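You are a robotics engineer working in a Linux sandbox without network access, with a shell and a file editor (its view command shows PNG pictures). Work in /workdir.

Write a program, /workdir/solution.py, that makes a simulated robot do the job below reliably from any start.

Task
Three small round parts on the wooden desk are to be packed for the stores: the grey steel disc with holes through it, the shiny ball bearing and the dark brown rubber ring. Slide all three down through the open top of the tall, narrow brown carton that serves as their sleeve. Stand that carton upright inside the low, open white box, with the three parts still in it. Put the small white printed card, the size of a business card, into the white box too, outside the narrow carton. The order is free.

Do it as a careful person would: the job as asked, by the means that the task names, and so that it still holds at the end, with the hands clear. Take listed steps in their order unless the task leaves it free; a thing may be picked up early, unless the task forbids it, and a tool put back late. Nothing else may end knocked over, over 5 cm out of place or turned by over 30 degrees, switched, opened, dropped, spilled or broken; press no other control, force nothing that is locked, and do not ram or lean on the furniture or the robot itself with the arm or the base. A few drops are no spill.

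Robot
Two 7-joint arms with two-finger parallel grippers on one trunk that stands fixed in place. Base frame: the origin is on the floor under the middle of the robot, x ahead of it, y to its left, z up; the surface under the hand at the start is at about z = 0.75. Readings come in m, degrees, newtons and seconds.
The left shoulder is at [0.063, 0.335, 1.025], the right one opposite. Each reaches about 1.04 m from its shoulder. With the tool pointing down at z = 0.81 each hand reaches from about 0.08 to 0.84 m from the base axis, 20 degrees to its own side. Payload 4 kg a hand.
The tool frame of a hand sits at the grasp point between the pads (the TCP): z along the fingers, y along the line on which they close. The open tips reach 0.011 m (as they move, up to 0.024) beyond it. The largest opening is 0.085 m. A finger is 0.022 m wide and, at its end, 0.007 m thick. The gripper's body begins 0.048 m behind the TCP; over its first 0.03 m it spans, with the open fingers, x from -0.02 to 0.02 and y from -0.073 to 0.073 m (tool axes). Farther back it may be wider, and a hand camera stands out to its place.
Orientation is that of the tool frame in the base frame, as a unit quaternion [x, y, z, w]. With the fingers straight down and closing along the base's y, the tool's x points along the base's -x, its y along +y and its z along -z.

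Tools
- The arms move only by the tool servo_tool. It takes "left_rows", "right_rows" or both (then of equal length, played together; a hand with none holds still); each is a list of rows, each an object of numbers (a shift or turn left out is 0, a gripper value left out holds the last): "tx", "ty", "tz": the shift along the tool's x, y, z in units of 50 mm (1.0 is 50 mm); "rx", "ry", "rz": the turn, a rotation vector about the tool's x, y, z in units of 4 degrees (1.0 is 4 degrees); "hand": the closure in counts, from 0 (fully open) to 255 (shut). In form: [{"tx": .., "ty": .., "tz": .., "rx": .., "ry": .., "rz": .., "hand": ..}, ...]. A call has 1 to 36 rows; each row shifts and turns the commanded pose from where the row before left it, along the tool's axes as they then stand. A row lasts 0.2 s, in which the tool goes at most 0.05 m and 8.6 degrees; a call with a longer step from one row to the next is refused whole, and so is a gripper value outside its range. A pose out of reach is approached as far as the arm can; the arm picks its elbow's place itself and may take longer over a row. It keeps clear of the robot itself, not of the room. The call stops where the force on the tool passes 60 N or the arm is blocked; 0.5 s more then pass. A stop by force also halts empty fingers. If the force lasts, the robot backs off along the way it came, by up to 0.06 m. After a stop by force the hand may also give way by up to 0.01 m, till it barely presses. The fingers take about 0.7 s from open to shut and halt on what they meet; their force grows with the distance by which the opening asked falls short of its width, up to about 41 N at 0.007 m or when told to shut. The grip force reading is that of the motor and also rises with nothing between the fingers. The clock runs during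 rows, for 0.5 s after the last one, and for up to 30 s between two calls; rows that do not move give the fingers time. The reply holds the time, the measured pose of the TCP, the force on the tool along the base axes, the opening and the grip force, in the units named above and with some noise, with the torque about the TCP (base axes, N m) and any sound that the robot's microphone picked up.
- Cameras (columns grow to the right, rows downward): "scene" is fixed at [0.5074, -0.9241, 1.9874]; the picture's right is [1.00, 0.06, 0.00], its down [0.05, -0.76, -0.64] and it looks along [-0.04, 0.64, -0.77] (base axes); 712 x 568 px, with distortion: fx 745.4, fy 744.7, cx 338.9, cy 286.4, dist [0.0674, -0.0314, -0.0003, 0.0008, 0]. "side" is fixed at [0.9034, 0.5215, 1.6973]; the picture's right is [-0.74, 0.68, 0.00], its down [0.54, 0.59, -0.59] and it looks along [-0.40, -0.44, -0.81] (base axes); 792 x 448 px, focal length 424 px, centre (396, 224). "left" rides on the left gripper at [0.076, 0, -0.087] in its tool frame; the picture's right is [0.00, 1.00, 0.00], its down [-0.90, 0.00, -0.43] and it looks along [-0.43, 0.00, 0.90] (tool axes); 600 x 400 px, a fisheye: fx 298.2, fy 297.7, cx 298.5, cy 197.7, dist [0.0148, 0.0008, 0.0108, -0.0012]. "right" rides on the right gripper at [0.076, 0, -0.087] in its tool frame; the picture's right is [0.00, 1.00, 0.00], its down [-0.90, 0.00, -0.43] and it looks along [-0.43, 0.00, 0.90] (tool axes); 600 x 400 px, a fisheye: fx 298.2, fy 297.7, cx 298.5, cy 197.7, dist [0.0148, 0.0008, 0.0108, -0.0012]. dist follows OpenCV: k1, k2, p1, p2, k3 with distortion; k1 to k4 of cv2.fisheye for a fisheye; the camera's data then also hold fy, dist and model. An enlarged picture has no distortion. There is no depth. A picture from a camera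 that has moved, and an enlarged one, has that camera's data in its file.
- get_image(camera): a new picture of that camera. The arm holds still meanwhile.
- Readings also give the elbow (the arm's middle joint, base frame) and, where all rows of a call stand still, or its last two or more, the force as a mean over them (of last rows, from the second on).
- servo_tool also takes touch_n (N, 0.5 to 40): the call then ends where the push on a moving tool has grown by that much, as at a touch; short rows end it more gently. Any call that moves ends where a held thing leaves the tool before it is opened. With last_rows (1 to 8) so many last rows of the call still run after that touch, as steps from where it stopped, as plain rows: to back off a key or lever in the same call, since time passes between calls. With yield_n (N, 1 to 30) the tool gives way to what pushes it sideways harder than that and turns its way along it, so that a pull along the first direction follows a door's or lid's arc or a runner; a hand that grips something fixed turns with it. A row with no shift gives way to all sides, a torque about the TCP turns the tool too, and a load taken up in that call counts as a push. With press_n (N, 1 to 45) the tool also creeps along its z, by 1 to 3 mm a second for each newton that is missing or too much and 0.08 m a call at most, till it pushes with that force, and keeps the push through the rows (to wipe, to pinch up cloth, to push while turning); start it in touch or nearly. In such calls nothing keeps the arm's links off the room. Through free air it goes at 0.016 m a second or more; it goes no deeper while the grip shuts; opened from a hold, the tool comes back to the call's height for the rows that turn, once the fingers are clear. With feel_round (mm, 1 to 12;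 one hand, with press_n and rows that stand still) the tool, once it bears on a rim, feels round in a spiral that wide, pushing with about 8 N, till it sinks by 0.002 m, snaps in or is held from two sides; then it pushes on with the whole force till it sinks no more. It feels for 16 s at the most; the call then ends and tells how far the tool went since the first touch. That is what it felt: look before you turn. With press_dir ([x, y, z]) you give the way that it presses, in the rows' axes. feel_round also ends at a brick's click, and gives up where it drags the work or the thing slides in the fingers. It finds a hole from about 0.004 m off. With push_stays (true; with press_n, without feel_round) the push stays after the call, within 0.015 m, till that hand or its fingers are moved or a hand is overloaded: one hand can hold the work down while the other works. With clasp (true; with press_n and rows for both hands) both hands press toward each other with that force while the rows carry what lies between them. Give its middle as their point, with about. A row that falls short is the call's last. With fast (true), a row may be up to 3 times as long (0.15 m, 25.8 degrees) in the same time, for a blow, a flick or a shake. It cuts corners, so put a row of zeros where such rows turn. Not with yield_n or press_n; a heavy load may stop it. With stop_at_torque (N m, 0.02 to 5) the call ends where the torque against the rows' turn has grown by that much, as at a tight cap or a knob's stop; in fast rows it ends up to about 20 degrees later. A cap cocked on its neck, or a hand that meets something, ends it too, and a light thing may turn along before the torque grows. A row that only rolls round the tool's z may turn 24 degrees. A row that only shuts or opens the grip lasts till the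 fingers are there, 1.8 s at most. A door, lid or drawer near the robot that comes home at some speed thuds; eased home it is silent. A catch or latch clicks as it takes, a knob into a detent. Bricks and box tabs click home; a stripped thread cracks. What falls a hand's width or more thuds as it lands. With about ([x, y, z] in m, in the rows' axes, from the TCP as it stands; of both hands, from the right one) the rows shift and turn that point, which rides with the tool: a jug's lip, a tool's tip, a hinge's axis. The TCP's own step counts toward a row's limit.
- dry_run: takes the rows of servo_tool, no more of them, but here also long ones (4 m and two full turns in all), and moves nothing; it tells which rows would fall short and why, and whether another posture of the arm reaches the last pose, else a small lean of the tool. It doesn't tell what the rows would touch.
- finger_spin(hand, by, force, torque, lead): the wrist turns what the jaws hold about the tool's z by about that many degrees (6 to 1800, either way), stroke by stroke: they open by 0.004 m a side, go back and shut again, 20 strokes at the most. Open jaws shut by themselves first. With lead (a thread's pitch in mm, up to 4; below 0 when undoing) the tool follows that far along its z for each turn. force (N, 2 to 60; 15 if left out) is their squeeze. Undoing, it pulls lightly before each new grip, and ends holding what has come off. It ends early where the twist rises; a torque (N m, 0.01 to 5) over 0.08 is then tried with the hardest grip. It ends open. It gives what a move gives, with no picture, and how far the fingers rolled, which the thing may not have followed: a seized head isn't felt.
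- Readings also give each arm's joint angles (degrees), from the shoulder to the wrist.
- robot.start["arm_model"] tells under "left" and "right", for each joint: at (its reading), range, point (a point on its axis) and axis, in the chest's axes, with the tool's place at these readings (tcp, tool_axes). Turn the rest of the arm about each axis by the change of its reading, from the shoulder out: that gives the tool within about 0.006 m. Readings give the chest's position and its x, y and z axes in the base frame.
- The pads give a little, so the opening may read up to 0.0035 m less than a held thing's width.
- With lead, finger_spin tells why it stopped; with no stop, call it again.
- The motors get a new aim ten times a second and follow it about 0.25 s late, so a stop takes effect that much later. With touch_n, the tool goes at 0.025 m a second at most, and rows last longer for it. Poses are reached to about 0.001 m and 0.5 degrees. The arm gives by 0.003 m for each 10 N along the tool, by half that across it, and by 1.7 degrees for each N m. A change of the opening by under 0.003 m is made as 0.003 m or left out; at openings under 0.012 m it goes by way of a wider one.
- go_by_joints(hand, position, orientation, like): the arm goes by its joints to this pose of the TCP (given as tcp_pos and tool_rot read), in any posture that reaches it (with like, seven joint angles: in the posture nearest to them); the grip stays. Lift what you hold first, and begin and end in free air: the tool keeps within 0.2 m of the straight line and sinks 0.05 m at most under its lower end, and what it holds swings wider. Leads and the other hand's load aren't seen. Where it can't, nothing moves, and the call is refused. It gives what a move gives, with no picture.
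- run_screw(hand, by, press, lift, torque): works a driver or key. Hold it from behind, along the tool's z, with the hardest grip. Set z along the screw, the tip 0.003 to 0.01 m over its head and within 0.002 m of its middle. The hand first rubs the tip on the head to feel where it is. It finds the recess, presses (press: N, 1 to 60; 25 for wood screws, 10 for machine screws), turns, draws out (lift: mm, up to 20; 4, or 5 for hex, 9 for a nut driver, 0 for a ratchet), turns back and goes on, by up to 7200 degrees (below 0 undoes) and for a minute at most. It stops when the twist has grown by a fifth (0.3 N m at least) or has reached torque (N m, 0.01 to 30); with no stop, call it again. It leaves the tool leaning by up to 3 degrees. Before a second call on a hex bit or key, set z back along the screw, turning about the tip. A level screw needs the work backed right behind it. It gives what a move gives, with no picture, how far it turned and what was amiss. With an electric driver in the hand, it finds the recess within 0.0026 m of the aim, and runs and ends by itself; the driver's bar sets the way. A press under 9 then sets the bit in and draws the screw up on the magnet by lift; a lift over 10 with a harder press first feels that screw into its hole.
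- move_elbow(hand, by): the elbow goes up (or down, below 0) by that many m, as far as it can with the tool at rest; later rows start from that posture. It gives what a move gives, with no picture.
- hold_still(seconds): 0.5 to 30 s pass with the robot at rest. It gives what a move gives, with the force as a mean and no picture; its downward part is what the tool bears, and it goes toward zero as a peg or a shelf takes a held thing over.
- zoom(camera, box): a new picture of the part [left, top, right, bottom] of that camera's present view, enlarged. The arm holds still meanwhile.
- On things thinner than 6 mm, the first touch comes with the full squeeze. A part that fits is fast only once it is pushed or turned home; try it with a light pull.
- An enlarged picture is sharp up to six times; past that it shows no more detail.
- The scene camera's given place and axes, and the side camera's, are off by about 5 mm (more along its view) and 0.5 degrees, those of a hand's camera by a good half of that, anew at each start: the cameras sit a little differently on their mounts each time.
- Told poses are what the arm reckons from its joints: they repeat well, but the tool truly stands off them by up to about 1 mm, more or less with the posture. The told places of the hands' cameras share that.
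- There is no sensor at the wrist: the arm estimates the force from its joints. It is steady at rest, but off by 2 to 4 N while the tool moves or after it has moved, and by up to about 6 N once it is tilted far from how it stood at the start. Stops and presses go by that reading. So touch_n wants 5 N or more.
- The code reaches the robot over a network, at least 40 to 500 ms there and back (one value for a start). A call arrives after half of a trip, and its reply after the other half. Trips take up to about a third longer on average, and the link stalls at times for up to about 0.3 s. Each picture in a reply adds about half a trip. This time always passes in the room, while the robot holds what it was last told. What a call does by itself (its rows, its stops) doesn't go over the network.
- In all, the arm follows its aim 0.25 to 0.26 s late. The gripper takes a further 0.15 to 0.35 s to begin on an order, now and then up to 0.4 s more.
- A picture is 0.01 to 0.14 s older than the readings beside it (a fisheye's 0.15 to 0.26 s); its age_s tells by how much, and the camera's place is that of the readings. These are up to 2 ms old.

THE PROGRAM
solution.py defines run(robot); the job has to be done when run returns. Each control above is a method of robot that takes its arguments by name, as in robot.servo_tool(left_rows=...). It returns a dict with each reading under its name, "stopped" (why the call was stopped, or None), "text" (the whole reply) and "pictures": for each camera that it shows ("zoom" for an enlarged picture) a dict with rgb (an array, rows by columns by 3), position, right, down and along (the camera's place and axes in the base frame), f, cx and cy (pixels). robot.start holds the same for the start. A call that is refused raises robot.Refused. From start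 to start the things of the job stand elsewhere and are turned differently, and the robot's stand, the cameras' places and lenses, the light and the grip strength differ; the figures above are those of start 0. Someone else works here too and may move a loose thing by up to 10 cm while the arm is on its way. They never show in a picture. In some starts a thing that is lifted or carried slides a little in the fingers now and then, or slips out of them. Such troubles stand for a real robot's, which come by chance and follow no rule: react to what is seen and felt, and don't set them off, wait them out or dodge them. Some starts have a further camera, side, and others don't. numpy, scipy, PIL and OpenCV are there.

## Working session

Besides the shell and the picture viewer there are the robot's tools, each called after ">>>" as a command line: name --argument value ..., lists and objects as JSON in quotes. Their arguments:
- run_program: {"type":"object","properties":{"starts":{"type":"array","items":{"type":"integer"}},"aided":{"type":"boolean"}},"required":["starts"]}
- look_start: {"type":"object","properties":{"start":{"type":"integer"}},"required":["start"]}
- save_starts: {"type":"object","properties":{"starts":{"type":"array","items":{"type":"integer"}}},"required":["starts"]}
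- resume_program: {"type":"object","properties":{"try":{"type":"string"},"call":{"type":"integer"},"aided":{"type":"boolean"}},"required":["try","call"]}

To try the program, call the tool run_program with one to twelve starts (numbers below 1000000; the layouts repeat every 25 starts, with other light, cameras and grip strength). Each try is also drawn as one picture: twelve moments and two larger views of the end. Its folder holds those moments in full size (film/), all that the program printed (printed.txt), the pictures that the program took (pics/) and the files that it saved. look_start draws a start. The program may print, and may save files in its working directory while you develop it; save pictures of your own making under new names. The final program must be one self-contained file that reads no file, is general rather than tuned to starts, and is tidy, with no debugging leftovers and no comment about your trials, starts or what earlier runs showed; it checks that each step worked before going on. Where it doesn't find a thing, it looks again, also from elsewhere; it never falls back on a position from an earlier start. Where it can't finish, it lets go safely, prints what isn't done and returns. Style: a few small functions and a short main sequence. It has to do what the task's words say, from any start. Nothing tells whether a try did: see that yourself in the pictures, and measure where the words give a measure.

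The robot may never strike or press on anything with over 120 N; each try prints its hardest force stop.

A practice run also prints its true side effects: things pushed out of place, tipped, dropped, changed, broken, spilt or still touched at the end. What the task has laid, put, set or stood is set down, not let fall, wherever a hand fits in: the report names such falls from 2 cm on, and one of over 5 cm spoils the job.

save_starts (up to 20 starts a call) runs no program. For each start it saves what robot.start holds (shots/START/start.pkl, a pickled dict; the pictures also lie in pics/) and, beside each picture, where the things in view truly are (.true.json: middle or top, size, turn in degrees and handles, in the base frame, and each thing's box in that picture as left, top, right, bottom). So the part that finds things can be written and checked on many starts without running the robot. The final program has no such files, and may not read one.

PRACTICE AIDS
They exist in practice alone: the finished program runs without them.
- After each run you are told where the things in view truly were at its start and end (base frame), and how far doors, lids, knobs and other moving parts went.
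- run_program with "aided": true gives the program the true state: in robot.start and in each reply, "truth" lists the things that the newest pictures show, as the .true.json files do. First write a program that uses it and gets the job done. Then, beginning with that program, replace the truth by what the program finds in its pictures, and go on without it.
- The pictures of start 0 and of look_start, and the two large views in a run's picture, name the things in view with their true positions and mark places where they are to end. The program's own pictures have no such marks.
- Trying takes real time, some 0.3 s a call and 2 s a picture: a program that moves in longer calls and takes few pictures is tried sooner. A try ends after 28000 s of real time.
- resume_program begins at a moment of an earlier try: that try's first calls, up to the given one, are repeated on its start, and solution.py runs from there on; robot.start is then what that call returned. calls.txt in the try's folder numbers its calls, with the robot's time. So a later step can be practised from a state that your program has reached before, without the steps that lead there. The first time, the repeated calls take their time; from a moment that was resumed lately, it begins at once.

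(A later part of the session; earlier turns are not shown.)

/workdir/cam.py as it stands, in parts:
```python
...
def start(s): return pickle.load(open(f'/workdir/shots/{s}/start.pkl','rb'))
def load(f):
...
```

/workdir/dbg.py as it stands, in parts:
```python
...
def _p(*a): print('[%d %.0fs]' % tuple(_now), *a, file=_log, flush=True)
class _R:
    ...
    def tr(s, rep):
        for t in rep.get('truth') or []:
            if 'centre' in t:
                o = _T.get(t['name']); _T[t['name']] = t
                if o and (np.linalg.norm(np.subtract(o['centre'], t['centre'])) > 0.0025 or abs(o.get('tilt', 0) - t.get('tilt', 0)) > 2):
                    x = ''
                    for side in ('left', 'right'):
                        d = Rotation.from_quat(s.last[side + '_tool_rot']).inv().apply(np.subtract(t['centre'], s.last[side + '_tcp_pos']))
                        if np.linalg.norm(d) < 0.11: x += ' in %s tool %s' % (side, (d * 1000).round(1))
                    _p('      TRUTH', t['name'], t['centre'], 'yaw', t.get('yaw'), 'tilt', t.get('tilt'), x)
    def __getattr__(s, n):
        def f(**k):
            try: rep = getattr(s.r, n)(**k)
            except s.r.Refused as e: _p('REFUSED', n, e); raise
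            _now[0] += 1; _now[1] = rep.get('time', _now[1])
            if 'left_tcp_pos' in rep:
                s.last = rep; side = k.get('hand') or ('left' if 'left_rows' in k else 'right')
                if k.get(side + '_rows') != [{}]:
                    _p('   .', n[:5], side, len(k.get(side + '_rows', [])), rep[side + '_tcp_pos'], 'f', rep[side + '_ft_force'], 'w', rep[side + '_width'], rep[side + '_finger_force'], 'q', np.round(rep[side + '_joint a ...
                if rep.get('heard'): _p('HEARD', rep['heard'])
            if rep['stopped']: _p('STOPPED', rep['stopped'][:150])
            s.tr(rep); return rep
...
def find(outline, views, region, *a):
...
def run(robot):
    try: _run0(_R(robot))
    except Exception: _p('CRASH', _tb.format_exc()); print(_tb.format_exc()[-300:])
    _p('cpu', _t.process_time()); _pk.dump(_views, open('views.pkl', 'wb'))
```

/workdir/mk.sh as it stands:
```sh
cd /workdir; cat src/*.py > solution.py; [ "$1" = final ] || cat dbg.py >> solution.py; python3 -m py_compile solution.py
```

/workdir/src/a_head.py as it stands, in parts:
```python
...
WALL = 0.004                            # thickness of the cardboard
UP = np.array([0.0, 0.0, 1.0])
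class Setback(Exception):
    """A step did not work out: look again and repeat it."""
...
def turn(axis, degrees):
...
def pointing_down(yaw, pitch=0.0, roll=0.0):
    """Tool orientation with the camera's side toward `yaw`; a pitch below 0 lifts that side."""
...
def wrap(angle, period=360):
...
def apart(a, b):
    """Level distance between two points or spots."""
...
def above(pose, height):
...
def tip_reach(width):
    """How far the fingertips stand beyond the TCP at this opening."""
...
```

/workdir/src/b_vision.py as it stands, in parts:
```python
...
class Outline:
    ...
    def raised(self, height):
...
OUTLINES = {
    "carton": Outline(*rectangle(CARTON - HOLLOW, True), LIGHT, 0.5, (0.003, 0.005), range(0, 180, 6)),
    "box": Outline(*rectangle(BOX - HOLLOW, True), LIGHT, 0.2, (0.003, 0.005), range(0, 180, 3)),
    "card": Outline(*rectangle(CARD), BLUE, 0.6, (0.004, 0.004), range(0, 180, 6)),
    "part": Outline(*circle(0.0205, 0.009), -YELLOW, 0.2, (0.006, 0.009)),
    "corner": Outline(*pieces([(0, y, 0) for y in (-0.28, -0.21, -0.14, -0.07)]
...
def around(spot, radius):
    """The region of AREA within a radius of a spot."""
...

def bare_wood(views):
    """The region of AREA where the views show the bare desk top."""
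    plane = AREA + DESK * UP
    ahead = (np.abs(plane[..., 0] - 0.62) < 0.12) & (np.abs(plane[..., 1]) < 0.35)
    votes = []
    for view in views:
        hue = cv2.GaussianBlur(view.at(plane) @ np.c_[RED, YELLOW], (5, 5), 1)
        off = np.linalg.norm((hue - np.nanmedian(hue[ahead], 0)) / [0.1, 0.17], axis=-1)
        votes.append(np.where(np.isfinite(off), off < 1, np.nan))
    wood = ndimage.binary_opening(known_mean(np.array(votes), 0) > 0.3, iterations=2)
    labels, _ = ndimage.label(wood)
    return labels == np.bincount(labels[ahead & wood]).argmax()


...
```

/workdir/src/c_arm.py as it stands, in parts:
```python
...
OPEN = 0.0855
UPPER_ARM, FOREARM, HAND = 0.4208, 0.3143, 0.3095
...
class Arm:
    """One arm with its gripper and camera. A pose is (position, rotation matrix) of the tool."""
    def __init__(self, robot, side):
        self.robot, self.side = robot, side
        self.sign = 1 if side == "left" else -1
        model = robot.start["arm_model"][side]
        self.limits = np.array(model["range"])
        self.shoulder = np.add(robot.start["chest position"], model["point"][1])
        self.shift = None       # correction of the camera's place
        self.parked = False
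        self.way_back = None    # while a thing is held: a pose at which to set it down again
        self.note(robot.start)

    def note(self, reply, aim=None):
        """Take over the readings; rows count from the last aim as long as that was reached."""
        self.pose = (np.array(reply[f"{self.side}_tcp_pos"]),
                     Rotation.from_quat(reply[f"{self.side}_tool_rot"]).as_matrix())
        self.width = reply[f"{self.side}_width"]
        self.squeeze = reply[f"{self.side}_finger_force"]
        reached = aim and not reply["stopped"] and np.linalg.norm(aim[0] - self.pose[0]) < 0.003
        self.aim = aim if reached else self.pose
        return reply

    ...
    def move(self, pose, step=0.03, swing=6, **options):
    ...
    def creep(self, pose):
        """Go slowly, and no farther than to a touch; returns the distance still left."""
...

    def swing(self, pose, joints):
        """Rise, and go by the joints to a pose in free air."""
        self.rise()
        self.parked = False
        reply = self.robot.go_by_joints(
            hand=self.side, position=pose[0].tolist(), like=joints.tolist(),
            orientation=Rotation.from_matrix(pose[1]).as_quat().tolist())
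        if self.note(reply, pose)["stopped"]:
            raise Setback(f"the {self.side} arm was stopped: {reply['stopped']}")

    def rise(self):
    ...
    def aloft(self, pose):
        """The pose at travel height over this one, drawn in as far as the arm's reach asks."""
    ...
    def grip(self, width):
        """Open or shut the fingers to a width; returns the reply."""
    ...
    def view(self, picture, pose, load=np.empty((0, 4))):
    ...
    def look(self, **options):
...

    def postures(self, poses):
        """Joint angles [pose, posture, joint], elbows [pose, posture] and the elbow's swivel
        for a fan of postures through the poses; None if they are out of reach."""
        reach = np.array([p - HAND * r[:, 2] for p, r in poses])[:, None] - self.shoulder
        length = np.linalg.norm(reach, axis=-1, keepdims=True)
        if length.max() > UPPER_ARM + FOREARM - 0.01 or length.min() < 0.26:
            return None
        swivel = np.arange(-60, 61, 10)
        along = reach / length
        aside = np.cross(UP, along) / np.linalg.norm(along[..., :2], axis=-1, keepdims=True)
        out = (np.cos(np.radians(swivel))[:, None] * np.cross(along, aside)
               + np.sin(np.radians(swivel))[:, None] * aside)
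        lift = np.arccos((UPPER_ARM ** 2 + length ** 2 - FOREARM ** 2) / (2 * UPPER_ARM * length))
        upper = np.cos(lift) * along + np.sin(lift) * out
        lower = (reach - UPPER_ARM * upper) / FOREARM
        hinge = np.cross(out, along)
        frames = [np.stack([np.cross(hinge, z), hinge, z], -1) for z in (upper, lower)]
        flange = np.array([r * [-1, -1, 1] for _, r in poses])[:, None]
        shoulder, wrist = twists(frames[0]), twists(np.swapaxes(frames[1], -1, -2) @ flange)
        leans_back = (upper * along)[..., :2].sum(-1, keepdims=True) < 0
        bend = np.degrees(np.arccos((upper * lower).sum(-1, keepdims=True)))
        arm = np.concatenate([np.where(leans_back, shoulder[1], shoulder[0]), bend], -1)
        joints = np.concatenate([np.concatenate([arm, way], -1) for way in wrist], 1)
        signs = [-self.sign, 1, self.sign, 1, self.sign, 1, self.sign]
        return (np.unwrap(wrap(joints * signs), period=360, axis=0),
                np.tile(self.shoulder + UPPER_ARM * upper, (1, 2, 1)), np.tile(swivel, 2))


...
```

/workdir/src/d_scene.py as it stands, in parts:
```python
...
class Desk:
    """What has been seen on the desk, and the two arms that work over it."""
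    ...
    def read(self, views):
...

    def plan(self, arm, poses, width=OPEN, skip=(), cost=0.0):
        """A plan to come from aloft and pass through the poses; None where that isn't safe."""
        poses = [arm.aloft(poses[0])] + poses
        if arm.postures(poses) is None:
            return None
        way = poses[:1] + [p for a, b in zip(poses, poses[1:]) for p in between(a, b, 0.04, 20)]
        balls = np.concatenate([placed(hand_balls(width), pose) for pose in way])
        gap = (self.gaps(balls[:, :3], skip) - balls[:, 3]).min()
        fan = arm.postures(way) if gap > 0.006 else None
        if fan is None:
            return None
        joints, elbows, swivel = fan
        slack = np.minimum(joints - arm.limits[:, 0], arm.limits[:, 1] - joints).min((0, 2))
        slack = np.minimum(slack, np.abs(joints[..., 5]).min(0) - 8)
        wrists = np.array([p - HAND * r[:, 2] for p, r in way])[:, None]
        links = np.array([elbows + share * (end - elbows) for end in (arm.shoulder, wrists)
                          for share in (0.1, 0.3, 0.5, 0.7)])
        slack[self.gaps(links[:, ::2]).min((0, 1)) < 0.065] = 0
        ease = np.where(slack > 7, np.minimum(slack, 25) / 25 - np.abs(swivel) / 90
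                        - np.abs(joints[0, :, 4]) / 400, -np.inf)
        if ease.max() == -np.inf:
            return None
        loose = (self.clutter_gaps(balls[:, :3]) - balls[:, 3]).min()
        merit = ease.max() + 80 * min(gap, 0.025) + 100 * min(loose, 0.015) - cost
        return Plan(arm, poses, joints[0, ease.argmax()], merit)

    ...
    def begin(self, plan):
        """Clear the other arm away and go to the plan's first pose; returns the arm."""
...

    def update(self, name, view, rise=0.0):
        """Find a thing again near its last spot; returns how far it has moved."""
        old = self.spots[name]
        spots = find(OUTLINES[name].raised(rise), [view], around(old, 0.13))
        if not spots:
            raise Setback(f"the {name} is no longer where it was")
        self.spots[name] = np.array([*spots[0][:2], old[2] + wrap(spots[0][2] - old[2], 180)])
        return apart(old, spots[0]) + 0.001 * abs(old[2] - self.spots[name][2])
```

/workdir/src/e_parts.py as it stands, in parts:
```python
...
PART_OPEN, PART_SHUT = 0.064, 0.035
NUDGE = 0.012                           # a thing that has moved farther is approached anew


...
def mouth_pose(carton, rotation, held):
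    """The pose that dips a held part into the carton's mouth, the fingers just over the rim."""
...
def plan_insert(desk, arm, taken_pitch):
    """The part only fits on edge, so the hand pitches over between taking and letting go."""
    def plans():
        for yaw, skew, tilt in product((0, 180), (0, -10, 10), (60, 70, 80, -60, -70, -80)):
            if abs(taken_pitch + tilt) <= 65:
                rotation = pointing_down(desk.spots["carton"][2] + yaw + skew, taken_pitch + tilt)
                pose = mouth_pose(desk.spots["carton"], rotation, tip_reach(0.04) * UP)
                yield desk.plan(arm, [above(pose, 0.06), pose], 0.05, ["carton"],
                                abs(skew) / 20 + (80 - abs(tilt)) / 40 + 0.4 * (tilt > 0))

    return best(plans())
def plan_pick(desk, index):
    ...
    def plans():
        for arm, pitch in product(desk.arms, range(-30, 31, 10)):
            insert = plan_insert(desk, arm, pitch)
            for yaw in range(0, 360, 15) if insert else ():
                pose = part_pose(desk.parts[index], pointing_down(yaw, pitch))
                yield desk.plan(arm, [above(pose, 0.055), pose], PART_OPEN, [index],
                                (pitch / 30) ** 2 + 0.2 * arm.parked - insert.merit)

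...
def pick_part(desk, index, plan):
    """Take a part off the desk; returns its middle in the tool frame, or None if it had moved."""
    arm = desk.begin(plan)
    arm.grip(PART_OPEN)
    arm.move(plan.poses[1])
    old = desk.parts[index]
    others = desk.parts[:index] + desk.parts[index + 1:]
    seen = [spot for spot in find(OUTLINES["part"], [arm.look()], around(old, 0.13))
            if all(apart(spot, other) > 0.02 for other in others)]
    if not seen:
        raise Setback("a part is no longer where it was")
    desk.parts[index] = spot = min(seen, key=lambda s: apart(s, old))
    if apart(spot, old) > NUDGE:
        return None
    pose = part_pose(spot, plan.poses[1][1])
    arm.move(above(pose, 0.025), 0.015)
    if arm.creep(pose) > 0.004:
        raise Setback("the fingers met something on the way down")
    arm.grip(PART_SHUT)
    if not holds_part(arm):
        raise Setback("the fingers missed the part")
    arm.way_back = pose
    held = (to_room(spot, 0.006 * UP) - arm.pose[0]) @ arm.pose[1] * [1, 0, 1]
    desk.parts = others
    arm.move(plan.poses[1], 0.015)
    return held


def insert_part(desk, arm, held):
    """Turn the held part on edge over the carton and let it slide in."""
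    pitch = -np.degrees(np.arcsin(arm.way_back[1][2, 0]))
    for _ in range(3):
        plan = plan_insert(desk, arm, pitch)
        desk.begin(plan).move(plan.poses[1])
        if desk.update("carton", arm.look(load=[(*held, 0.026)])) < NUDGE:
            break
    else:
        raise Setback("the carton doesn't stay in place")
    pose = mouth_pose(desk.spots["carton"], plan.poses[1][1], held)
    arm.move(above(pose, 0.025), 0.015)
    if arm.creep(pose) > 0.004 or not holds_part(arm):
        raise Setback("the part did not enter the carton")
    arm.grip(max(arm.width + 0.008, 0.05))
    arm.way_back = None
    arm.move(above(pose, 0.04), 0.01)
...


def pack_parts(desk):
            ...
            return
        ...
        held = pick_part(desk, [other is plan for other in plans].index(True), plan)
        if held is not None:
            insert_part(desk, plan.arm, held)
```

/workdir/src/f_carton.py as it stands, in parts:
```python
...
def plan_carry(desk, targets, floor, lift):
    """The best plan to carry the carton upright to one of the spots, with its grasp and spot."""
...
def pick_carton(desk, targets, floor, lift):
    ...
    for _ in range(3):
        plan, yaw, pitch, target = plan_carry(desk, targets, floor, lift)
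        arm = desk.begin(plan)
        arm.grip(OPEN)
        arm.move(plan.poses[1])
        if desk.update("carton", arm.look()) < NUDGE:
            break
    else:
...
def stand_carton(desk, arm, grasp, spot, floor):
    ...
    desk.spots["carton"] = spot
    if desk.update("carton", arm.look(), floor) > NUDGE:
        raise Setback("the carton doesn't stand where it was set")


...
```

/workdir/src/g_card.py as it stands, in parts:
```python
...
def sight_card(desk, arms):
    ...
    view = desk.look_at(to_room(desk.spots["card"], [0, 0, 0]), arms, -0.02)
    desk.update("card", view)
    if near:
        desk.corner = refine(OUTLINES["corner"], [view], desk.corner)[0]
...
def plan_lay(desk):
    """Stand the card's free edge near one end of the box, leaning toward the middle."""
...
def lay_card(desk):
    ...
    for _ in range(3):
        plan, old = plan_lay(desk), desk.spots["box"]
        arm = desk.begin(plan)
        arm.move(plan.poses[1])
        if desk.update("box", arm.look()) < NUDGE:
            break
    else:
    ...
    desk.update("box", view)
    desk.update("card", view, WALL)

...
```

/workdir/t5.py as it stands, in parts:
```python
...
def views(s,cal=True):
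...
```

```bash
cd /workdir && python3 - <<'E'
s=open('dbg.py').read()
s=s.replace("            if 'centre' in t:\n","            if 'centre' in t and t['name'] in ('narrow carton', 'small white box', 'supplier card', 'threading die', 'ball bearing', 'oil seal'):\n")
s=s.replace("_p('REFUSED', n, e)","_p('REFUSED', n, e, k if n != 'servo_tool' else '')")
open('dbg.py','w').write(s)
E
cat > lv.py <<'E'
import glob,time,types,pickle
exec(''.join(open(f).read() for f in sorted(glob.glob('/workdir/src/*.py'))))
from cam import start
np.set_printoptions(precision=3,suppress=True,linewidth=200)
def recs(run):
    V=pickle.load(open(glob.glob(f'runs/{run}*/views.pkl')[0],'rb'))
    for r in V:
        r['pic']['rgb']=cv2.imdecode(r['png'],1)
        r['view']=Arm.view(types.SimpleNamespace(width=r['width'],shift=r['shift']),r['pic'],r['pose'],**r['k'])
    return V
def d(p):
    if not p: return None
    R=p.poses[-1][1]; return '%s yaw %.0f pitch %.0f m %.2f q%s'%(p.arm.side,np.degrees(np.arctan2(R[1,0],R[0,0])),-np.degrees(np.arcsin(R[2,0])),p.merit,p.joints.round().astype(int))
def desk(run):
    V=recs(run); D=Desk(types.SimpleNamespace(start=start(0))); D.read([r['view'] for r in V[:10]]); return D
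E
cat > t8.py <<'E'
from lv import *
print(start(0)['arm_model']['left'])
for run,a in (('008_start50',1),('008_start51',0)):
    D=desk(run); p=plan_insert(D,D.arms[a],10); print(d(p),p.poses[0][0])
E
python3 t8.py; cat kin.py | head -40
```

```text
{'at': [28.89, 2.46, -1.49, 72.34, 0.06, 105.23, 149.8], 'range': [[-175.0, 175.0], [-126.0, 126.0], [-175.0, 175.0], [2.0, 145.0], [-175.0, 175.0], [-117.0, 117.0], [-175.0, 175.0]], 'point': [[0.06, 0.33, -0.1284], [0.0626, 0.3347, 0.0], [0.0736, 0.3359, 0.2102], [0.0782, 0.3261, 0.4204], [0.2486, 0.2189, 0.4751], [0.3367, 0.1671, 0.5029], [0.3365, 0.167, 0.3354]], 'axis': [[0.0, 0.0, -1.0], [0.4831, 0.8755, 0.0], [0.0375, -0.0207, 0.9991], [0.5057, 0.8627, -0.0011], [0.8327, -0.4877, 0.2624], [0.5054, 0.8629, -0.0001], [-0.0003, 0.0001, -1.0]], 'slides': [False, False, False, False, False, False, False], 'tcp': [0.3365, 0.167, 0.1934], 'tool_axes': [[-1.0, 0.0027, 0.0003], [0.0027, 1.0, 0.0001], [-0.0003, 0.0001, -1.0]]}
right yaw 1 pitch -60 m 4.10 q[ 65  45   0  53  61  63 -84] [0.589 0.222 1.12 ]
left yaw -32 pitch -60 m 3.81 q[ 39  25  45  98  89 -38 -87] [0.706 0.135 1.12 ]
import numpy as np
from scipy.spatial.transform import Rotation as Rot
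LIM=np.array([[-175,175],[-126,126],[-175,175],[2,145],[-175,175],[-117,117],[-175,175.]])
def postures(side,p,R):
    sg=1 if side=='left' else -1
    S=np.array([0.06,0.33*sg,1.025]); a,b,c=0.4208,0.3143,0.3095
    W=np.asarray(p)-c*R[:,2]-S; d=np.linalg.norm(W)
    if d>a+b-0.003 or d<0.25: return None
    u=W/d; up=np.array([0,0,1.])-u[2]*u; up/=np.linalg.norm(up); sd=np.cross(up,u)
    sw=np.radians(np.arange(-90,91,7.5))[:,None]
    n=np.cos(sw)*up+np.sin(sw)*sd
    al=np.arccos((a*a+d*d-b*b)/(2*a*d)); bend=np.pi-np.arccos((a*a+b*b-d*d)/(2*a*b))
    z=np.cos(al)*u+np.sin(al)*n; y=np.cross(n,u)
    U=Rot.from_matrix(np.stack([np.cross(y,z),y,z],-1))
    w=((U*Rot.from_euler('y',bend)).inv()*Rot.from_matrix(R@np.diag([-1,-1,1.]))).as_euler('ZYZ',degrees=True)
    q=np.c_[U.as_euler('ZYZ',degrees=True),np.full(len(w),np.degrees(bend)),w]
    q=np.r_[q,q*[1,1,1,1,1,-1,1]+[0,0,0,0,180,0,180]]
    q=(q*[-sg,1,sg,1,sg,1,sg]+180)%360-180
    m=np.minimum(q-LIM[:,0],LIM[:,1]-q).min(1)
    return q,m,np.tile(np.degrees(sw[:,0]),2),np.tile(S+a*z,(2,1))
def best(side,p,R):
    r=postures(side,p,R)
    if r is None: return None,-99,0
    q,m,sw,E=r; i=np.argmax(np.minimum(m,20)-0.12*abs(sw)-0.02*abs(q[:,4])); return q[i],m[i],sw[i]
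def level(head,dip,flip=1):
    h=np.radians(head); d=np.radians(dip)
    z=np.array([np.cos(h)*np.cos(d),np.sin(h)*np.cos(d),-np.sin(d)]); x=flip*np.array([-np.sin(h),np.cos(h),0])
    return np.c_[x,np.cross(z,x),z]
```

```bash
cd /workdir && cat > t9.py <<'E'
from lv import *
def fk(sg,q):
    q=np.array(q,float)*[-sg,1,sg,1,sg,1,sg]
    U=turn('ZYZ',q[:3]); L=U@turn('y',q[3]); F=L@turn('ZYZ',q[4:])
    return np.array([0.0626,0.3347*sg,1.025])+UPPER_ARM*U[:,2]+FOREARM*L[:,2]+HAND*F[:,2],F*[-1,-1,1]
for sg,a,b in ((-1,[31,36,-1,43,6,93,149],[65,45,0,53,61,63,-84]),(1,[24,35,0,46,-6,92,-144],[39,25,45,98,89,-38,-87])):
    for q in np.linspace(a,b,9): print(fk(sg,q)[0])
E
python3 t9.py; grep -n "go_by" -B3 -A10 base.py | head -60
```

```text
[ 0.589 -0.047  1.12 ]
[ 0.601 -0.031  1.109]
[ 0.611 -0.01   1.103]
[0.62  0.015 1.1  ]
[0.625 0.046 1.102]
[0.626 0.083 1.106]
[0.622 0.125 1.112]
[0.61  0.173 1.119]
[0.589 0.224 1.127]
[0.588 0.065 1.113]
[0.671 0.127 1.106]
[0.74  0.186 1.128]
[0.79  0.226 1.167]
[0.819 0.238 1.204]
[0.829 0.225 1.223]
[0.816 0.196 1.213]
[0.776 0.165 1.174]
[0.708 0.142 1.117]
35-        return rep
36-    def jump(s,p,R,like=None):
37-        kw={} if like is None else dict(like=[float(x) for x in like])
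38:        rep=s.note(s.r.go_by_joints(hand=s.side,position=[float(x) for x in p],orientation=Rot.from_matrix(R).as_quat().tolist(),**kw))
39-        print(s.side,'jump t',rep['time'],rep['stopped'],np.round((s.p-p)*1000,1),'q',s.q)
40-        return rep
41-    def hand(s,c):
42-        rep=s.play([{'hand':c}]); print('hand',c,'w',s.w,'F',rep[s.side+'_finger_force'],'t',rep['time']); return rep
43-    def look(s): return s.r.get_image(camera=s.side)
44-def truth(rep): return {t['name']:t for t in rep.get('truth',[]) if 'centre' in t}
```

```bash
cd /workdir && grep -n "jump" e*.py | cut -c1-200; grep -h jump runs/00[3-6]*/printed.txt | cut -c1-150
cat > x1.py <<'E'

def fk(sg,q):
    q=np.array(q,float)*[-sg,1,sg,1,sg,1,sg]
    U=turn('ZYZ',q[:3]); L=U@turn('y',q[3]); F=L@turn('ZYZ',q[4:])
    return np.array([0.0626,0.3347*sg,1.025])+UPPER_ARM*U[:,2]+FOREARM*L[:,2]+HAND*F[:,2],F*[-1,-1,1]
def run(robot):
    a=np.array([31,36,-1,43,6,93,149.]); b=np.array([65,45,0,53,61,63,-84.])
    def go(q,like=True):
        p,R=fk(-1,q)
        try:
            r=robot.go_by_joints(hand='right',position=p.tolist(),orientation=Rotation.from_matrix(R).as_quat().tolist(),**(dict(like=q.tolist()) if like else {})); print(q.round(),like,'ok',r['time'],np.round(r['right_joint angles']),r['right_width']); return True
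        except robot.Refused as e: print(q.round(),like,e)
    for t in (1,.75,.5,.25,.1):
        if go(a+t*(b-a)): break
    go(b) or go(b,False)
    go(a)
E
cat src/[a-c]*.py x1.py > solution.py
```

```text
e1.py:7:    rep=L.jump([0.5,0.3,1.05],down(0)); print(rep['text'])
e2.py:7:    L.jump(p,O,best('left',p,O)[0])
e3.py:19:    p=P+a*0.06+[0,0,0.15]; L.jump(p,H,best('left',p,H)[0]); L.hand(cnt(0.025)); card(L)
e4.py:4:def J(L,p,O): return L.jump(np.array(p),O,best(L.side,p,O)[0])
e5.py:1:def J(L,p,O): return L.jump(np.array(p),O,best(L.side,p,O)[0])
left jump t 22.1 None [-0.4  0.3 -0.2] q [ 30.6  20.4  38.7  84.6 -12.7  79.5   8.8]
left jump t 12.3 None [ 0.3  0.3 -0.3] q [ -4.7  25.7   3.1  81.9  -1.4  72.7 -82. ]
left jump t 89.9 None [-0.4  0.1  0.1] q [-74.7  77.6 -29.7  67.4 -39.5  97.8  45.1]
right jump t 106.4 None [ 0.1 -0.2 -0.2] q [-40.2  11.3   3.9  80.2  -0.8  88.7  44. ]
left jump t 114.6 None [-0.2  0.4 -0.4] q [ 50.   44.6   2.1  40.6  -3.9  80.  -80.5]
left jump t 125.0 None [ 0.1  0.3 -0.1] q [ 46.5  60.   -2.1  16.7   9.3  79.3 -16.7]
left jump t 138.8 None [-0.3  0.1  0.1] q [52.2 37.1 20.1 66.9 22.7 97.9 60.5]
left jump t 154.1 None [-0.2  0.1 -0. ] q [29.2 21.4  0.1 88.9 -0.4 44.6  1. ]
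left jump t 166.1 None [0.  0.1 0.8] q [52.1 37.1 20.2 67.1 22.8 97.8 60.5]
```

>>> resume_program --try "008_start50" --call 45 --aided true

```text
start 50: the program ran to its end; ended at 100 s after 4 calls; force stops 0; side effects: small bearing is still touched; picture: runs/009_start50/film.png
truly, at the start (base frame, m): threading die middle [0.407, 0.264, 0.757], turned -137.0 degrees; narrow carton middle [0.61, 0.223, 0.835], turned -179.0 degrees; ball bearing middle [0.589, -0.038, 0.756], turned -138.0 degrees; oil seal middle [0.465, 0.139, 0.754], turned -143.0 degrees; small white box top [0.611, -0.322, 0.754], turned -116.0 degrees; supplier card middle [0.695, 0.33, 0.75], turned 9.0 degrees; small white box middle [0.611, -0.322, 0.785], turned -116.0 degrees
truly, at the end (base frame, m): threading die middle [0.407, 0.264, 0.757], turned -137.0 degrees; narrow carton middle [0.61, 0.223, 0.835], turned -179.0 degrees; ball bearing middle [0.608, 0.223, 1.118], turned 71.0 degrees; oil seal middle [0.465, 0.139, 0.754], turned -143.0 degrees; small white box top [0.611, -0.322, 0.754], turned -116.0 degrees; supplier card middle [0.695, 0.33, 0.75], turned 9.0 degrees; small white box middle [0.611, -0.322, 0.785], turned -116.0 degrees; small mug middle [0.797, 0.248, 0.793], turned -21.0 degrees
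truly, parts that move: desk chair seat turns from -170 (shut) to 170 (open) degrees: -0 at the start, -0 to -0 on the way, -0 at the end; far pedestal top drawer slides from 0 (shut) to 400 (open) mm: 20 at the start, 20 to 20 on the way, 20 at the end
[ 65.  45.   0.  53.  61.  63. -84.] True it found no way there; nothing moved
[ 56.  43.  -0.  50.  47.  70. -26.] True ok 96.1 [ 56.  42.   1.  51.  46.  70. -25.] 0.0388
[ 65.  45.   0.  53.  61.  63. -84.] True ok 99.8 [ 65.  45.   2.  54.  60.  62. -84.] 0.0388
[ 31.  36.  -1.  43.   6.  93. 149.] True it found no way there; nothing moved
```

```bash
cd /workdir && python3 - <<'E'
def sub(p,a,b,n=1):
    s=open(p).read(); assert s.count(a)>=1,(p,a); open(p,'w').write(s.replace(a,b))
open('ed.py','w').write('''import glob
def sub(p,a,b):
    p=glob.glob('/workdir/src/'+p+'*')[0] if len(p)==1 else p
    s=open(p).read(); assert s.count(a)==1,(p,s.count(a),a); open(p,'w').write(s.replace(a,b))
''')
E
python3 - <<'E'
import sys; sys.path.insert(0,'/workdir')
from ed import sub
sub('c','''    def swing(self, pose, joints):
        """Rise, and go by the joints to a pose in free air."""
        self.rise()
        self.parked = False
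        reply = self.robot.go_by_joints(
            hand=self.side, position=pose[0].tolist(), like=joints.tolist(),
            orientation=Rotation.from_matrix(pose[1]).as_quat().tolist())
''','''    def swing(self, pose, joints, splits=2):
        """Rise, and go by the joints to a pose in free air; by halves if the way is too long."""
        self.rise()
        self.parked = False
        try:
            reply = self.robot.go_by_joints(
                hand=self.side, position=pose[0].tolist(), like=joints.tolist(),
                orientation=Rotation.from_matrix(pose[1]).as_quat().tolist())
        except self.robot.Refused:
            if not splits:
                raise
            half = (self.joints + joints) / 2
            self.swing(self.aloft(self.pose_at(half)), half, splits - 1)
            return self.swing(pose, joints, splits - 1)
''')
sub('c','''        self.width = reply[f"{self.side}_width"]
''','''        self.joints = np.array(reply[f"{self.side}_joint angles"])
        self.width = reply[f"{self.side}_width"]
''')
sub('c','''    def postures(self, poses):''','''    def pose_at(self, joints):
        angles = joints * self.senses
        upper = turn("ZYZ", angles[:3])
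        lower = upper @ turn("y", angles[3])
        flange = lower @ turn("ZYZ", angles[4:])
        return self.shoulder + (UPPER_ARM * upper + FOREARM * lower + HAND * flange) @ UP, flange * [-1, -1, 1]

    def postures(self, poses):''')
sub('c','''        signs = [-self.sign, 1, self.sign, 1, self.sign, 1, self.sign]
        return (np.unwrap(wrap(joints * signs), period=360, axis=0),''','''        return (np.unwrap(wrap(joints * self.senses), period=360, axis=0),''')
sub('c','''        model = robot''','''        self.senses = [-self.sign, 1, self.sign, 1, self.sign, 1, self.sign]
        model = robot''')
sub('d','''skip=(), cost=0.0):
        """A plan to come from aloft and pass through the poses; None where that isn't safe."""''','''skip=(), cost=0.0, like=None):
        """A plan to come from aloft and pass through the poses; None where that isn't safe."""''')
sub('d','''        ease = np.where(slack > 7, np.minimum(slack, 25) / 25 - np.abs(swivel) / 90
                        - np.abs(joints[0, :, 4]) / 400, -np.inf)''','''        change = np.abs(joints[0] - (arm.joints if like is None else like)).max(1)
        ease = np.where(slack > 7, np.minimum(slack, 25) / 25 - np.abs(swivel) / 90
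                        - np.abs(joints[0, :, 4]) / 400 - change / 400, -np.inf)''')
sub('e','''(pitch / 30) ** 2 + 0.2 * arm.parked - insert.merit)''','''(pitch / 30) ** 2 + 0.2 * arm.parked - insert.merit, insert.joints)''')
E
cd /workdir; bash mk.sh; python3 - <<'E'
import sys; sys.path.insert(0,'/workdir')
from cam import start
for s in (0,1,2,3):
  for side in ('left','right'): print(start(s)['arm_model'][side]['point'][:2], start(s)['chest position'])
E
```

```text
[[0.06, 0.33, -0.1284], [0.0626, 0.3347, 0.0]] [0.0, -0.0001, 1.0249]
[[0.06, -0.33, -0.1284], [0.063, -0.3345, 0.0]] [0.0, -0.0001, 1.0249]
[[0.06, 0.33, -0.1284], [0.0596, 0.3354, 0.0]] [-0.0001, 0.0, 1.0249]
[[0.06, -0.33, -0.1284], [0.0608, -0.3353, 0.0]] [-0.0001, 0.0, 1.0249]
[[0.06, 0.33, -0.1284], [0.0595, 0.3354, 0.0]] [-0.0001, -0.0001, 1.0248]
[[0.06, -0.33, -0.1284], [0.0612, -0.3352, 0.0]] [-0.0001, -0.0001, 1.0248]
[[0.06, 0.33, -0.1284], [0.0628, 0.3346, 0.0]] [0.0001, 0.0, 1.0248]
[[0.06, -0.33, -0.1284], [0.0607, -0.3353, 0.0]] [0.0001, 0.0, 1.0248]
```

>>> run_program --starts '[50,51]' --aided true

```text
start 50: the program ran to its end; ended at 90 s after 51 calls; force stops 0; side effects: small bearing is still touched; picture: runs/010_start50/film.png
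truly, at the start (base frame, m): threading die middle [0.407, 0.264, 0.757], turned -137.0 degrees; narrow carton middle [0.61, 0.223, 0.835], turned -179.0 degrees; ball bearing middle [0.589, -0.038, 0.756], turned -138.0 degrees; oil seal middle [0.465, 0.139, 0.754], turned -143.0 degrees; small white box top [0.611, -0.322, 0.754], turned -116.0 degrees; supplier card middle [0.695, 0.33, 0.75], turned 9.0 degrees; small white box middle [0.611, -0.322, 0.785], turned -116.0 degrees
truly, at the end (base frame, m): threading die middle [0.407, 0.264, 0.757], turned -137.0 degrees; narrow carton middle [0.61, 0.223, 0.835], turned -179.0 degrees; ball bearing middle [0.608, 0.22, 0.998], turned -41.0 degrees; oil seal middle [0.465, 0.139, 0.754], turned -143.0 degrees; small white box top [0.611, -0.322, 0.754], turned -116.0 degrees; supplier card middle [0.695, 0.33, 0.75], turned 9.0 degrees; small white box middle [0.611, -0.322, 0.785], turned -116.0 degrees; small mug middle [0.797, 0.248, 0.793], turned -21.0 degrees; stapled report middle [0.92, 0.431, 0.805], turned -66.0 degrees; stapled report middle [0.912, 0.455, 0.815], turned -81.0 degrees; stapled report middle [0.932, 0.435, 0.82], turned -90.0 degrees
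truly, parts that move: desk chair seat turns from -170 (shut) to 170 (open) degrees: -0 at the start, -0 to -0 on the way, -0 at the end; far pedestal top drawer slides from 0 (shut) to 400 (open) mm: 20 at the start, 20 to 20 on the way, 20 at the end
ert_part
    if desk.update("carton", arm.look(load=[(*held, 0.026)])) < NUDGE:
       ~~~~~~~~~~~^^^^^^^^^^^^^^^^^^^^^^^^^^^^^^^^^^^^^^^^^^^
  File "solution.py", line 622, in update
    raise Setback(f"the {name} is no longer where it was")
<run_path>.Setback: the carton is no longer where it was

start 51: the program ran to its end; ended at 93 s after 56 calls; force stops 0; side effects: small bearing is still touched; picture: runs/010_start51/film.png
truly, at the start (base frame, m): threading die middle [0.586, 0.064, 0.757], turned -35.0 degrees; narrow carton middle [0.723, 0.124, 0.835], turned 148.0 degrees; ball bearing middle [0.542, -0.017, 0.756], turned -112.0 degrees; oil seal middle [0.765, 0.044, 0.754], turned 172.0 degrees; small white box top [0.694, -0.107, 0.754], turned -122.0 degrees; supplier card middle [0.744, 0.322, 0.75], turned 13.0 degrees; small white box middle [0.694, -0.107, 0.785], turned -122.0 degrees
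truly, at the end (base frame, m): threading die middle [0.586, 0.064, 0.757], turned -35.0 degrees; narrow carton middle [0.723, 0.124, 0.835], turned 148.0 degrees; ball bearing middle [0.795, 0.169, 0.999], turned -15.0 degrees; oil seal middle [0.765, 0.044, 0.754], turned 172.0 degrees; small white box top [0.694, -0.107, 0.754], turned -122.0 degrees; supplier card middle [0.744, 0.322, 0.75], turned 13.0 degrees; small white box middle [0.694, -0.107, 0.785], turned -122.0 degrees; small mug middle [0.851, 0.247, 0.793], turned -17.0 degrees; tyre size booklet middle [1.055, 0.227, 0.773], turned 92.0 degrees; price list middle [1.057, 0.224, 0.758], turned 91.0 degrees; parts catalogue middle [1.053, 0.021, 0.791], turned -89.0 degrees; stapled report middle [0.961, 0.438, 0.805], turned -62.0 degrees; stapled report middle [0.973, 0.443, 0.82], turned -86.0 degrees; stapled report middle [0.952, 0.461, 0.815], turned -77.0 degrees; parts catalogue middle [1.055, 0.023, 0.762], turned -87.0 degrees; stapled report middle [0.976, 0.452, 0.81], turned -80.0 degrees
truly, parts that move: desk chair seat turns from -170 (shut) to 170 (open) degrees: -0 at the start, -0 to -0 on the way, -0 at the end; far pedestal top drawer slides from 0 (shut) to 400 (open) mm: 20 at the start, 20 to 20 on the way, 20 at the end
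ert_part
    if desk.update("carton", arm.look(load=[(*held, 0.026)])) < NUDGE:
       ~~~~~~~~~~~^^^^^^^^^^^^^^^^^^^^^^^^^^^^^^^^^^^^^^^^^^^
  File "solution.py", line 622, in update
    raise Setback(f"the {name} is no longer where it was")
<run_path>.Setback: the carton is no longer where it was
```

```bash
cd /workdir && cat > lg.sh <<'E'
# usage: lg.sh run [from-call] [all]
for d in runs/$1*; do echo "== $d"; if [ -n "$3" ]; then cat $d/log.txt; else grep -v "\]    \. " $d/log.txt; fi | grep "^\[" | awk -v n=${2:-0} -v m=${4:-9999} '{k=substr($1,2)+0} k>=n && k<=m' | cut -c1-190; done
E
bash lg.sh 010 36; python3 mont.py v/a.jpg 2 600 $(ls runs/010_start50/pics/*.png | tail -2) $(ls runs/010_start51/pics/*.png | tail -3)
```

```text
== runs/010_start50
[40 73s] FIND part 1 [ 0.592 -0.034  0.   ] 0.78 err ring [3.  3.9] -0.0
[44 79s]       TRUTH ball bearing [0.585, -0.042, 0.811] yaw -138.0 tilt 0  in right tool [ 6.8  0.7 19.6]
[44 79s] > insert_part
[45 82s]       TRUTH ball bearing [0.586, -0.042, 1.1] yaw -137.0 tilt 0  in right tool [ 6.   0.3 19.5]
[45 82s] REFUSED go_by_joints it found no way there; nothing moved {'hand': 'right', 'position': [0.5892041952614344, 0.22204254777198107, 1.12], 'like': [64.93203350622986, 45.3913734480553
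[46 85s]       TRUTH ball bearing [0.634, 0.027, 1.104] yaw -93.0 tilt 37  in right tool [ 4.   1.8 19.9]
[47 88s]       TRUTH ball bearing [0.608, 0.221, 1.112] yaw -41.0 tilt 69  in right tool [ 2.5  1.2 20.5]
[48 89s]       TRUTH ball bearing [0.608, 0.22, 0.998] yaw -41.0 tilt 69  in right tool [ 2.7  2.2 19.7]
[50 90s] FIND carton 1 
[50 90s] SETBACK the carton is no longer where it was
[50 90s] CRASH Traceback (most recent call last):
[50 90s] cpu 10.107040133
== runs/010_start51
[40 70s] FIND part 1 [0.588 0.068 0.   ] 0.86 err  die [2.3 4.5] 0.0|[ 0.543 -0.015  0.   ] 0.82 err ring [1.  1.6] -0.0
[44 76s]       TRUTH ball bearing [0.541, -0.018, 0.812] yaw -113.0 tilt 0  in right tool [ 3.4  0.  19. ]
[44 76s] > insert_part
[45 79s]       TRUTH ball bearing [0.541, -0.019, 1.1] yaw -113.0 tilt 0  in right tool [ 3.8 -0.2 19.8]
[45 79s] REFUSED go_by_joints it found no way there; nothing moved {'hand': 'right', 'position': [0.6825983123063057, 0.09971657522641167, 1.12], 'like': [55.26749295703547, 53.3903729548257
[46 81s]       TRUTH ball bearing [0.635, -0.015, 1.104] yaw -82.0 tilt 36  in right tool [ 3.2 -0.4 19.3]
[47 84s]       TRUTH ball bearing [0.7, 0.093, 1.113] yaw -44.0 tilt 70  in right tool [ 3.2 -0.6 19.6]
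[48 86s]       TRUTH ball bearing [0.722, 0.125, 0.999] yaw -44.0 tilt 70  in right tool [ 3.3  0.3 19.7]
[50 86s] FIND carton 1 [0.796 0.168 6.225] 0.54 err rton [73.  44.2] 38.2
[51 88s]       TRUTH ball bearing [0.7, 0.093, 1.113] yaw -44.0 tilt 70  in right tool [ 3.2 -0.4 19.6]
[52 91s]       TRUTH ball bearing [0.795, 0.168, 1.113] yaw -15.0 tilt 70  in right tool [ 3.7  0.1 19.6]
[53 92s]       TRUTH ball bearing [0.795, 0.169, 0.999] yaw -15.0 tilt 70  in right tool [ 3.5 -0.  20. ]
[55 93s] FIND carton 1 
[55 93s] SETBACK the carton is no longer where it was
[55 93s] CRASH Traceback (most recent call last):
[55 93s] cpu 9.792090718
```

View /workdir/v/a.jpg

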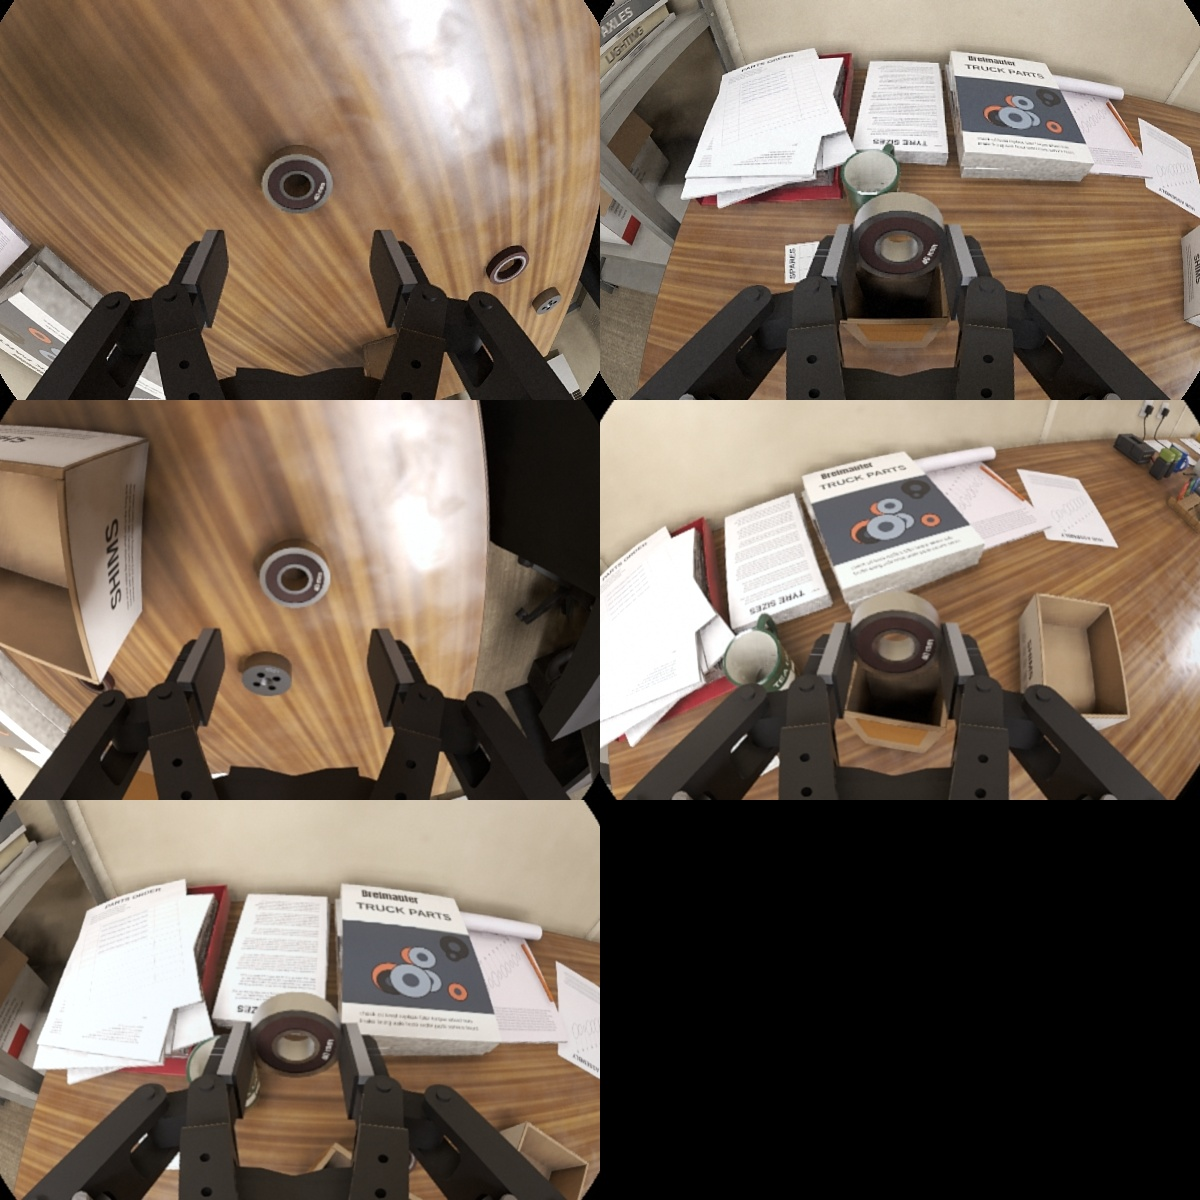

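```bash
cd /workdir && python3 - <<'E'
from ed import sub
sub('d','''    def update(self, name, view, rise=0.0):
        """Find a thing again near its last spot; returns how far it has moved."""
        old = self.spots[name]
        spots = find(OUTLINES[name].raised(rise), [view], around(old, 0.13))
        if not spots:
            raise Setback(f"the {name} is no longer where it was")
        self.spots[name] = np.array([*spots[0][:2], old[2] + wrap(spots[0][2] - old[2], 180)])
        return apart(old, spots[0]) + 0.001 * abs(old[2] - self.spots[name][2])
''','''    def update(self, name, view, **options):
        self.spots[name] = confirm(name, view, self.spots[name], **options)
''')
sub('b','''def bare_wood(views):''','''def confirm(name, view, expected, radius=0.016, rise=0.0):
    """The exact spot of a thing that should be within a radius of an expected one."""
    spots = find(OUTLINES[name].raised(rise), [view], around(expected, radius), 3)
    twist = wrap(spots[0][2] - expected[2], 180) if spots else np.inf
    if abs(twist) > 800 * radius:
        raise Setback(f"the {name} is not where it was expected")
    return np.array([*spots[0][:2], expected[2] + twist])


def bare_wood(views):''')
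sub('e','''NUDGE = 0.012                           # a thing that has moved farther is approached anew
''','')
sub('e','''        for yaw, skew, tilt in product((0, 180), (0, -10, 10), (60, 70, 80, -60, -70, -80)):
            if abs(taken_pitch + tilt) <= 65:
                rotation = pointing_down(desk.spots["carton"][2] + yaw + skew, taken_pitch + tilt)
                pose = mouth_pose(desk.spots["carton"], rotation, tip_reach(0.04) * UP)
                yield desk.plan(arm, [above(pose, 0.06), pose], 0.05, ["carton"],
                                abs(skew) / 20 + (80 - abs(tilt)) / 40 + 0.4 * (tilt > 0))
''','''        for side, skew, tilt in product((0, 180), (0, -10, 10), (60, 70, 80)):
            yaw = desk.spots["carton"][2] + side + skew
            rotation = pointing_down(yaw, taken_pitch - tilt)
            pose = mouth_pose(desk.spots["carton"], rotation, tip_reach(0.04) * UP)
            peek = pose[0] + turn("z", yaw) @ [-0.11, 0, 0.05], rotation
            if tilt - taken_pitch <= 80:
                yield desk.plan(arm, [peek, above(pose, 0.04), pose], 0.05, ["carton"],
                                abs(skew) / 20 + (80 - tilt) / 40)
''')
sub('e','range(-30, 31, 10)','range(-20, 31, 10)')
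sub('e','''; returns its middle in the tool frame, or None if it had moved."""''','''; returns its middle in the tool frame."""''')
sub('e','''    old = desk.parts[index]
    others = desk.parts[:index] + desk.parts[index + 1:]
    seen = [spot for spot in find(OUTLINES["part"], [arm.look()], around(old, 0.13))
            if all(apart(spot, other) > 0.02 for other in others)]
    if not seen:
        raise Setback("a part is no longer where it was")
    desk.parts[index] = spot = min(seen, key=lambda s: apart(s, old))
    if apart(spot, old) > NUDGE:
        return None
''','''    spot = confirm("part", arm.look(), desk.parts[index])
''')
sub('e','    desk.parts = others\n','    del desk.parts[index]\n')
sub('e','''    for _ in range(3):
        plan = plan_insert(desk, arm, pitch)
        desk.begin(plan).move(plan.poses[1])
        if desk.update("carton", arm.look(load=[(*held, 0.026)])) < NUDGE:
            break
    else:
        raise Setback("the carton doesn't stay in place")
''','''    plan = plan_insert(desk, arm, round(pitch))
    desk.begin(plan).move(plan.poses[1])
    desk.update("carton", arm.look(load=[(*held, 0.024)]))
''')
sub('e','''    arm.move(above(pose, 0.025), 0.015)
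    if arm.creep(pose) > 0.004 or''','''    arm.move(above(pose, 0.03), 0.015)
    if arm.creep(pose) > 0.004 or''')
sub('e','''        if held is not None:
            insert_part''','''        insert_part''')
sub('f','''    for _ in range(3):
        plan, yaw, pitch, target = plan_carry(desk, targets, floor, lift)
        arm = desk.begin(plan)
        arm.grip(OPEN)
        arm.move(plan.poses[1])
        if desk.update("carton", arm.look()) < NUDGE:
            break
    else:
        raise Setback("the carton doesn't stay in place")
''','''    plan, yaw, pitch, target = plan_carry(desk, targets, floor, lift)
    arm = desk.begin(plan)
    arm.grip(OPEN)
    arm.move(plan.poses[1])
    desk.update("carton", arm.look())
''')
sub('f','''    if desk.update("carton", arm.look(), floor) > NUDGE:
        raise Setback("the carton doesn't stand where it was set")
''','''    desk.update("carton", arm.look(), rise=floor)
''')
sub('g','''    desk.update("card", view)
''','''    desk.update("card", view, radius=0.06)
''')
sub('g','''    for _ in range(3):
        plan, old = plan_lay(desk), desk.spots["box"]
        arm = desk.begin(plan)
        arm.move(plan.poses[1])
        if desk.update("box", arm.look()) < NUDGE:
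            break
    else:
        raise Setback("the box doesn't stay in place")
''','''    plan, old = plan_lay(desk), desk.spots["box"]
    arm = desk.begin(plan)
    arm.move(plan.poses[1])
    desk.update("box", arm.look())
''')
sub('g','desk.update("card", view, WALL)','desk.update("card", view, radius=0.12, rise=WALL)')
sub('dbg.py',"print(_tb.format_exc()[-300:])","print(_tb.format_exc()[-80:])")
sub('dbg.py',"k if n != 'servo_tool' else ''","np.round(k.get('like', 0))")
E
bash mk.sh
```

```text
(no output)
```

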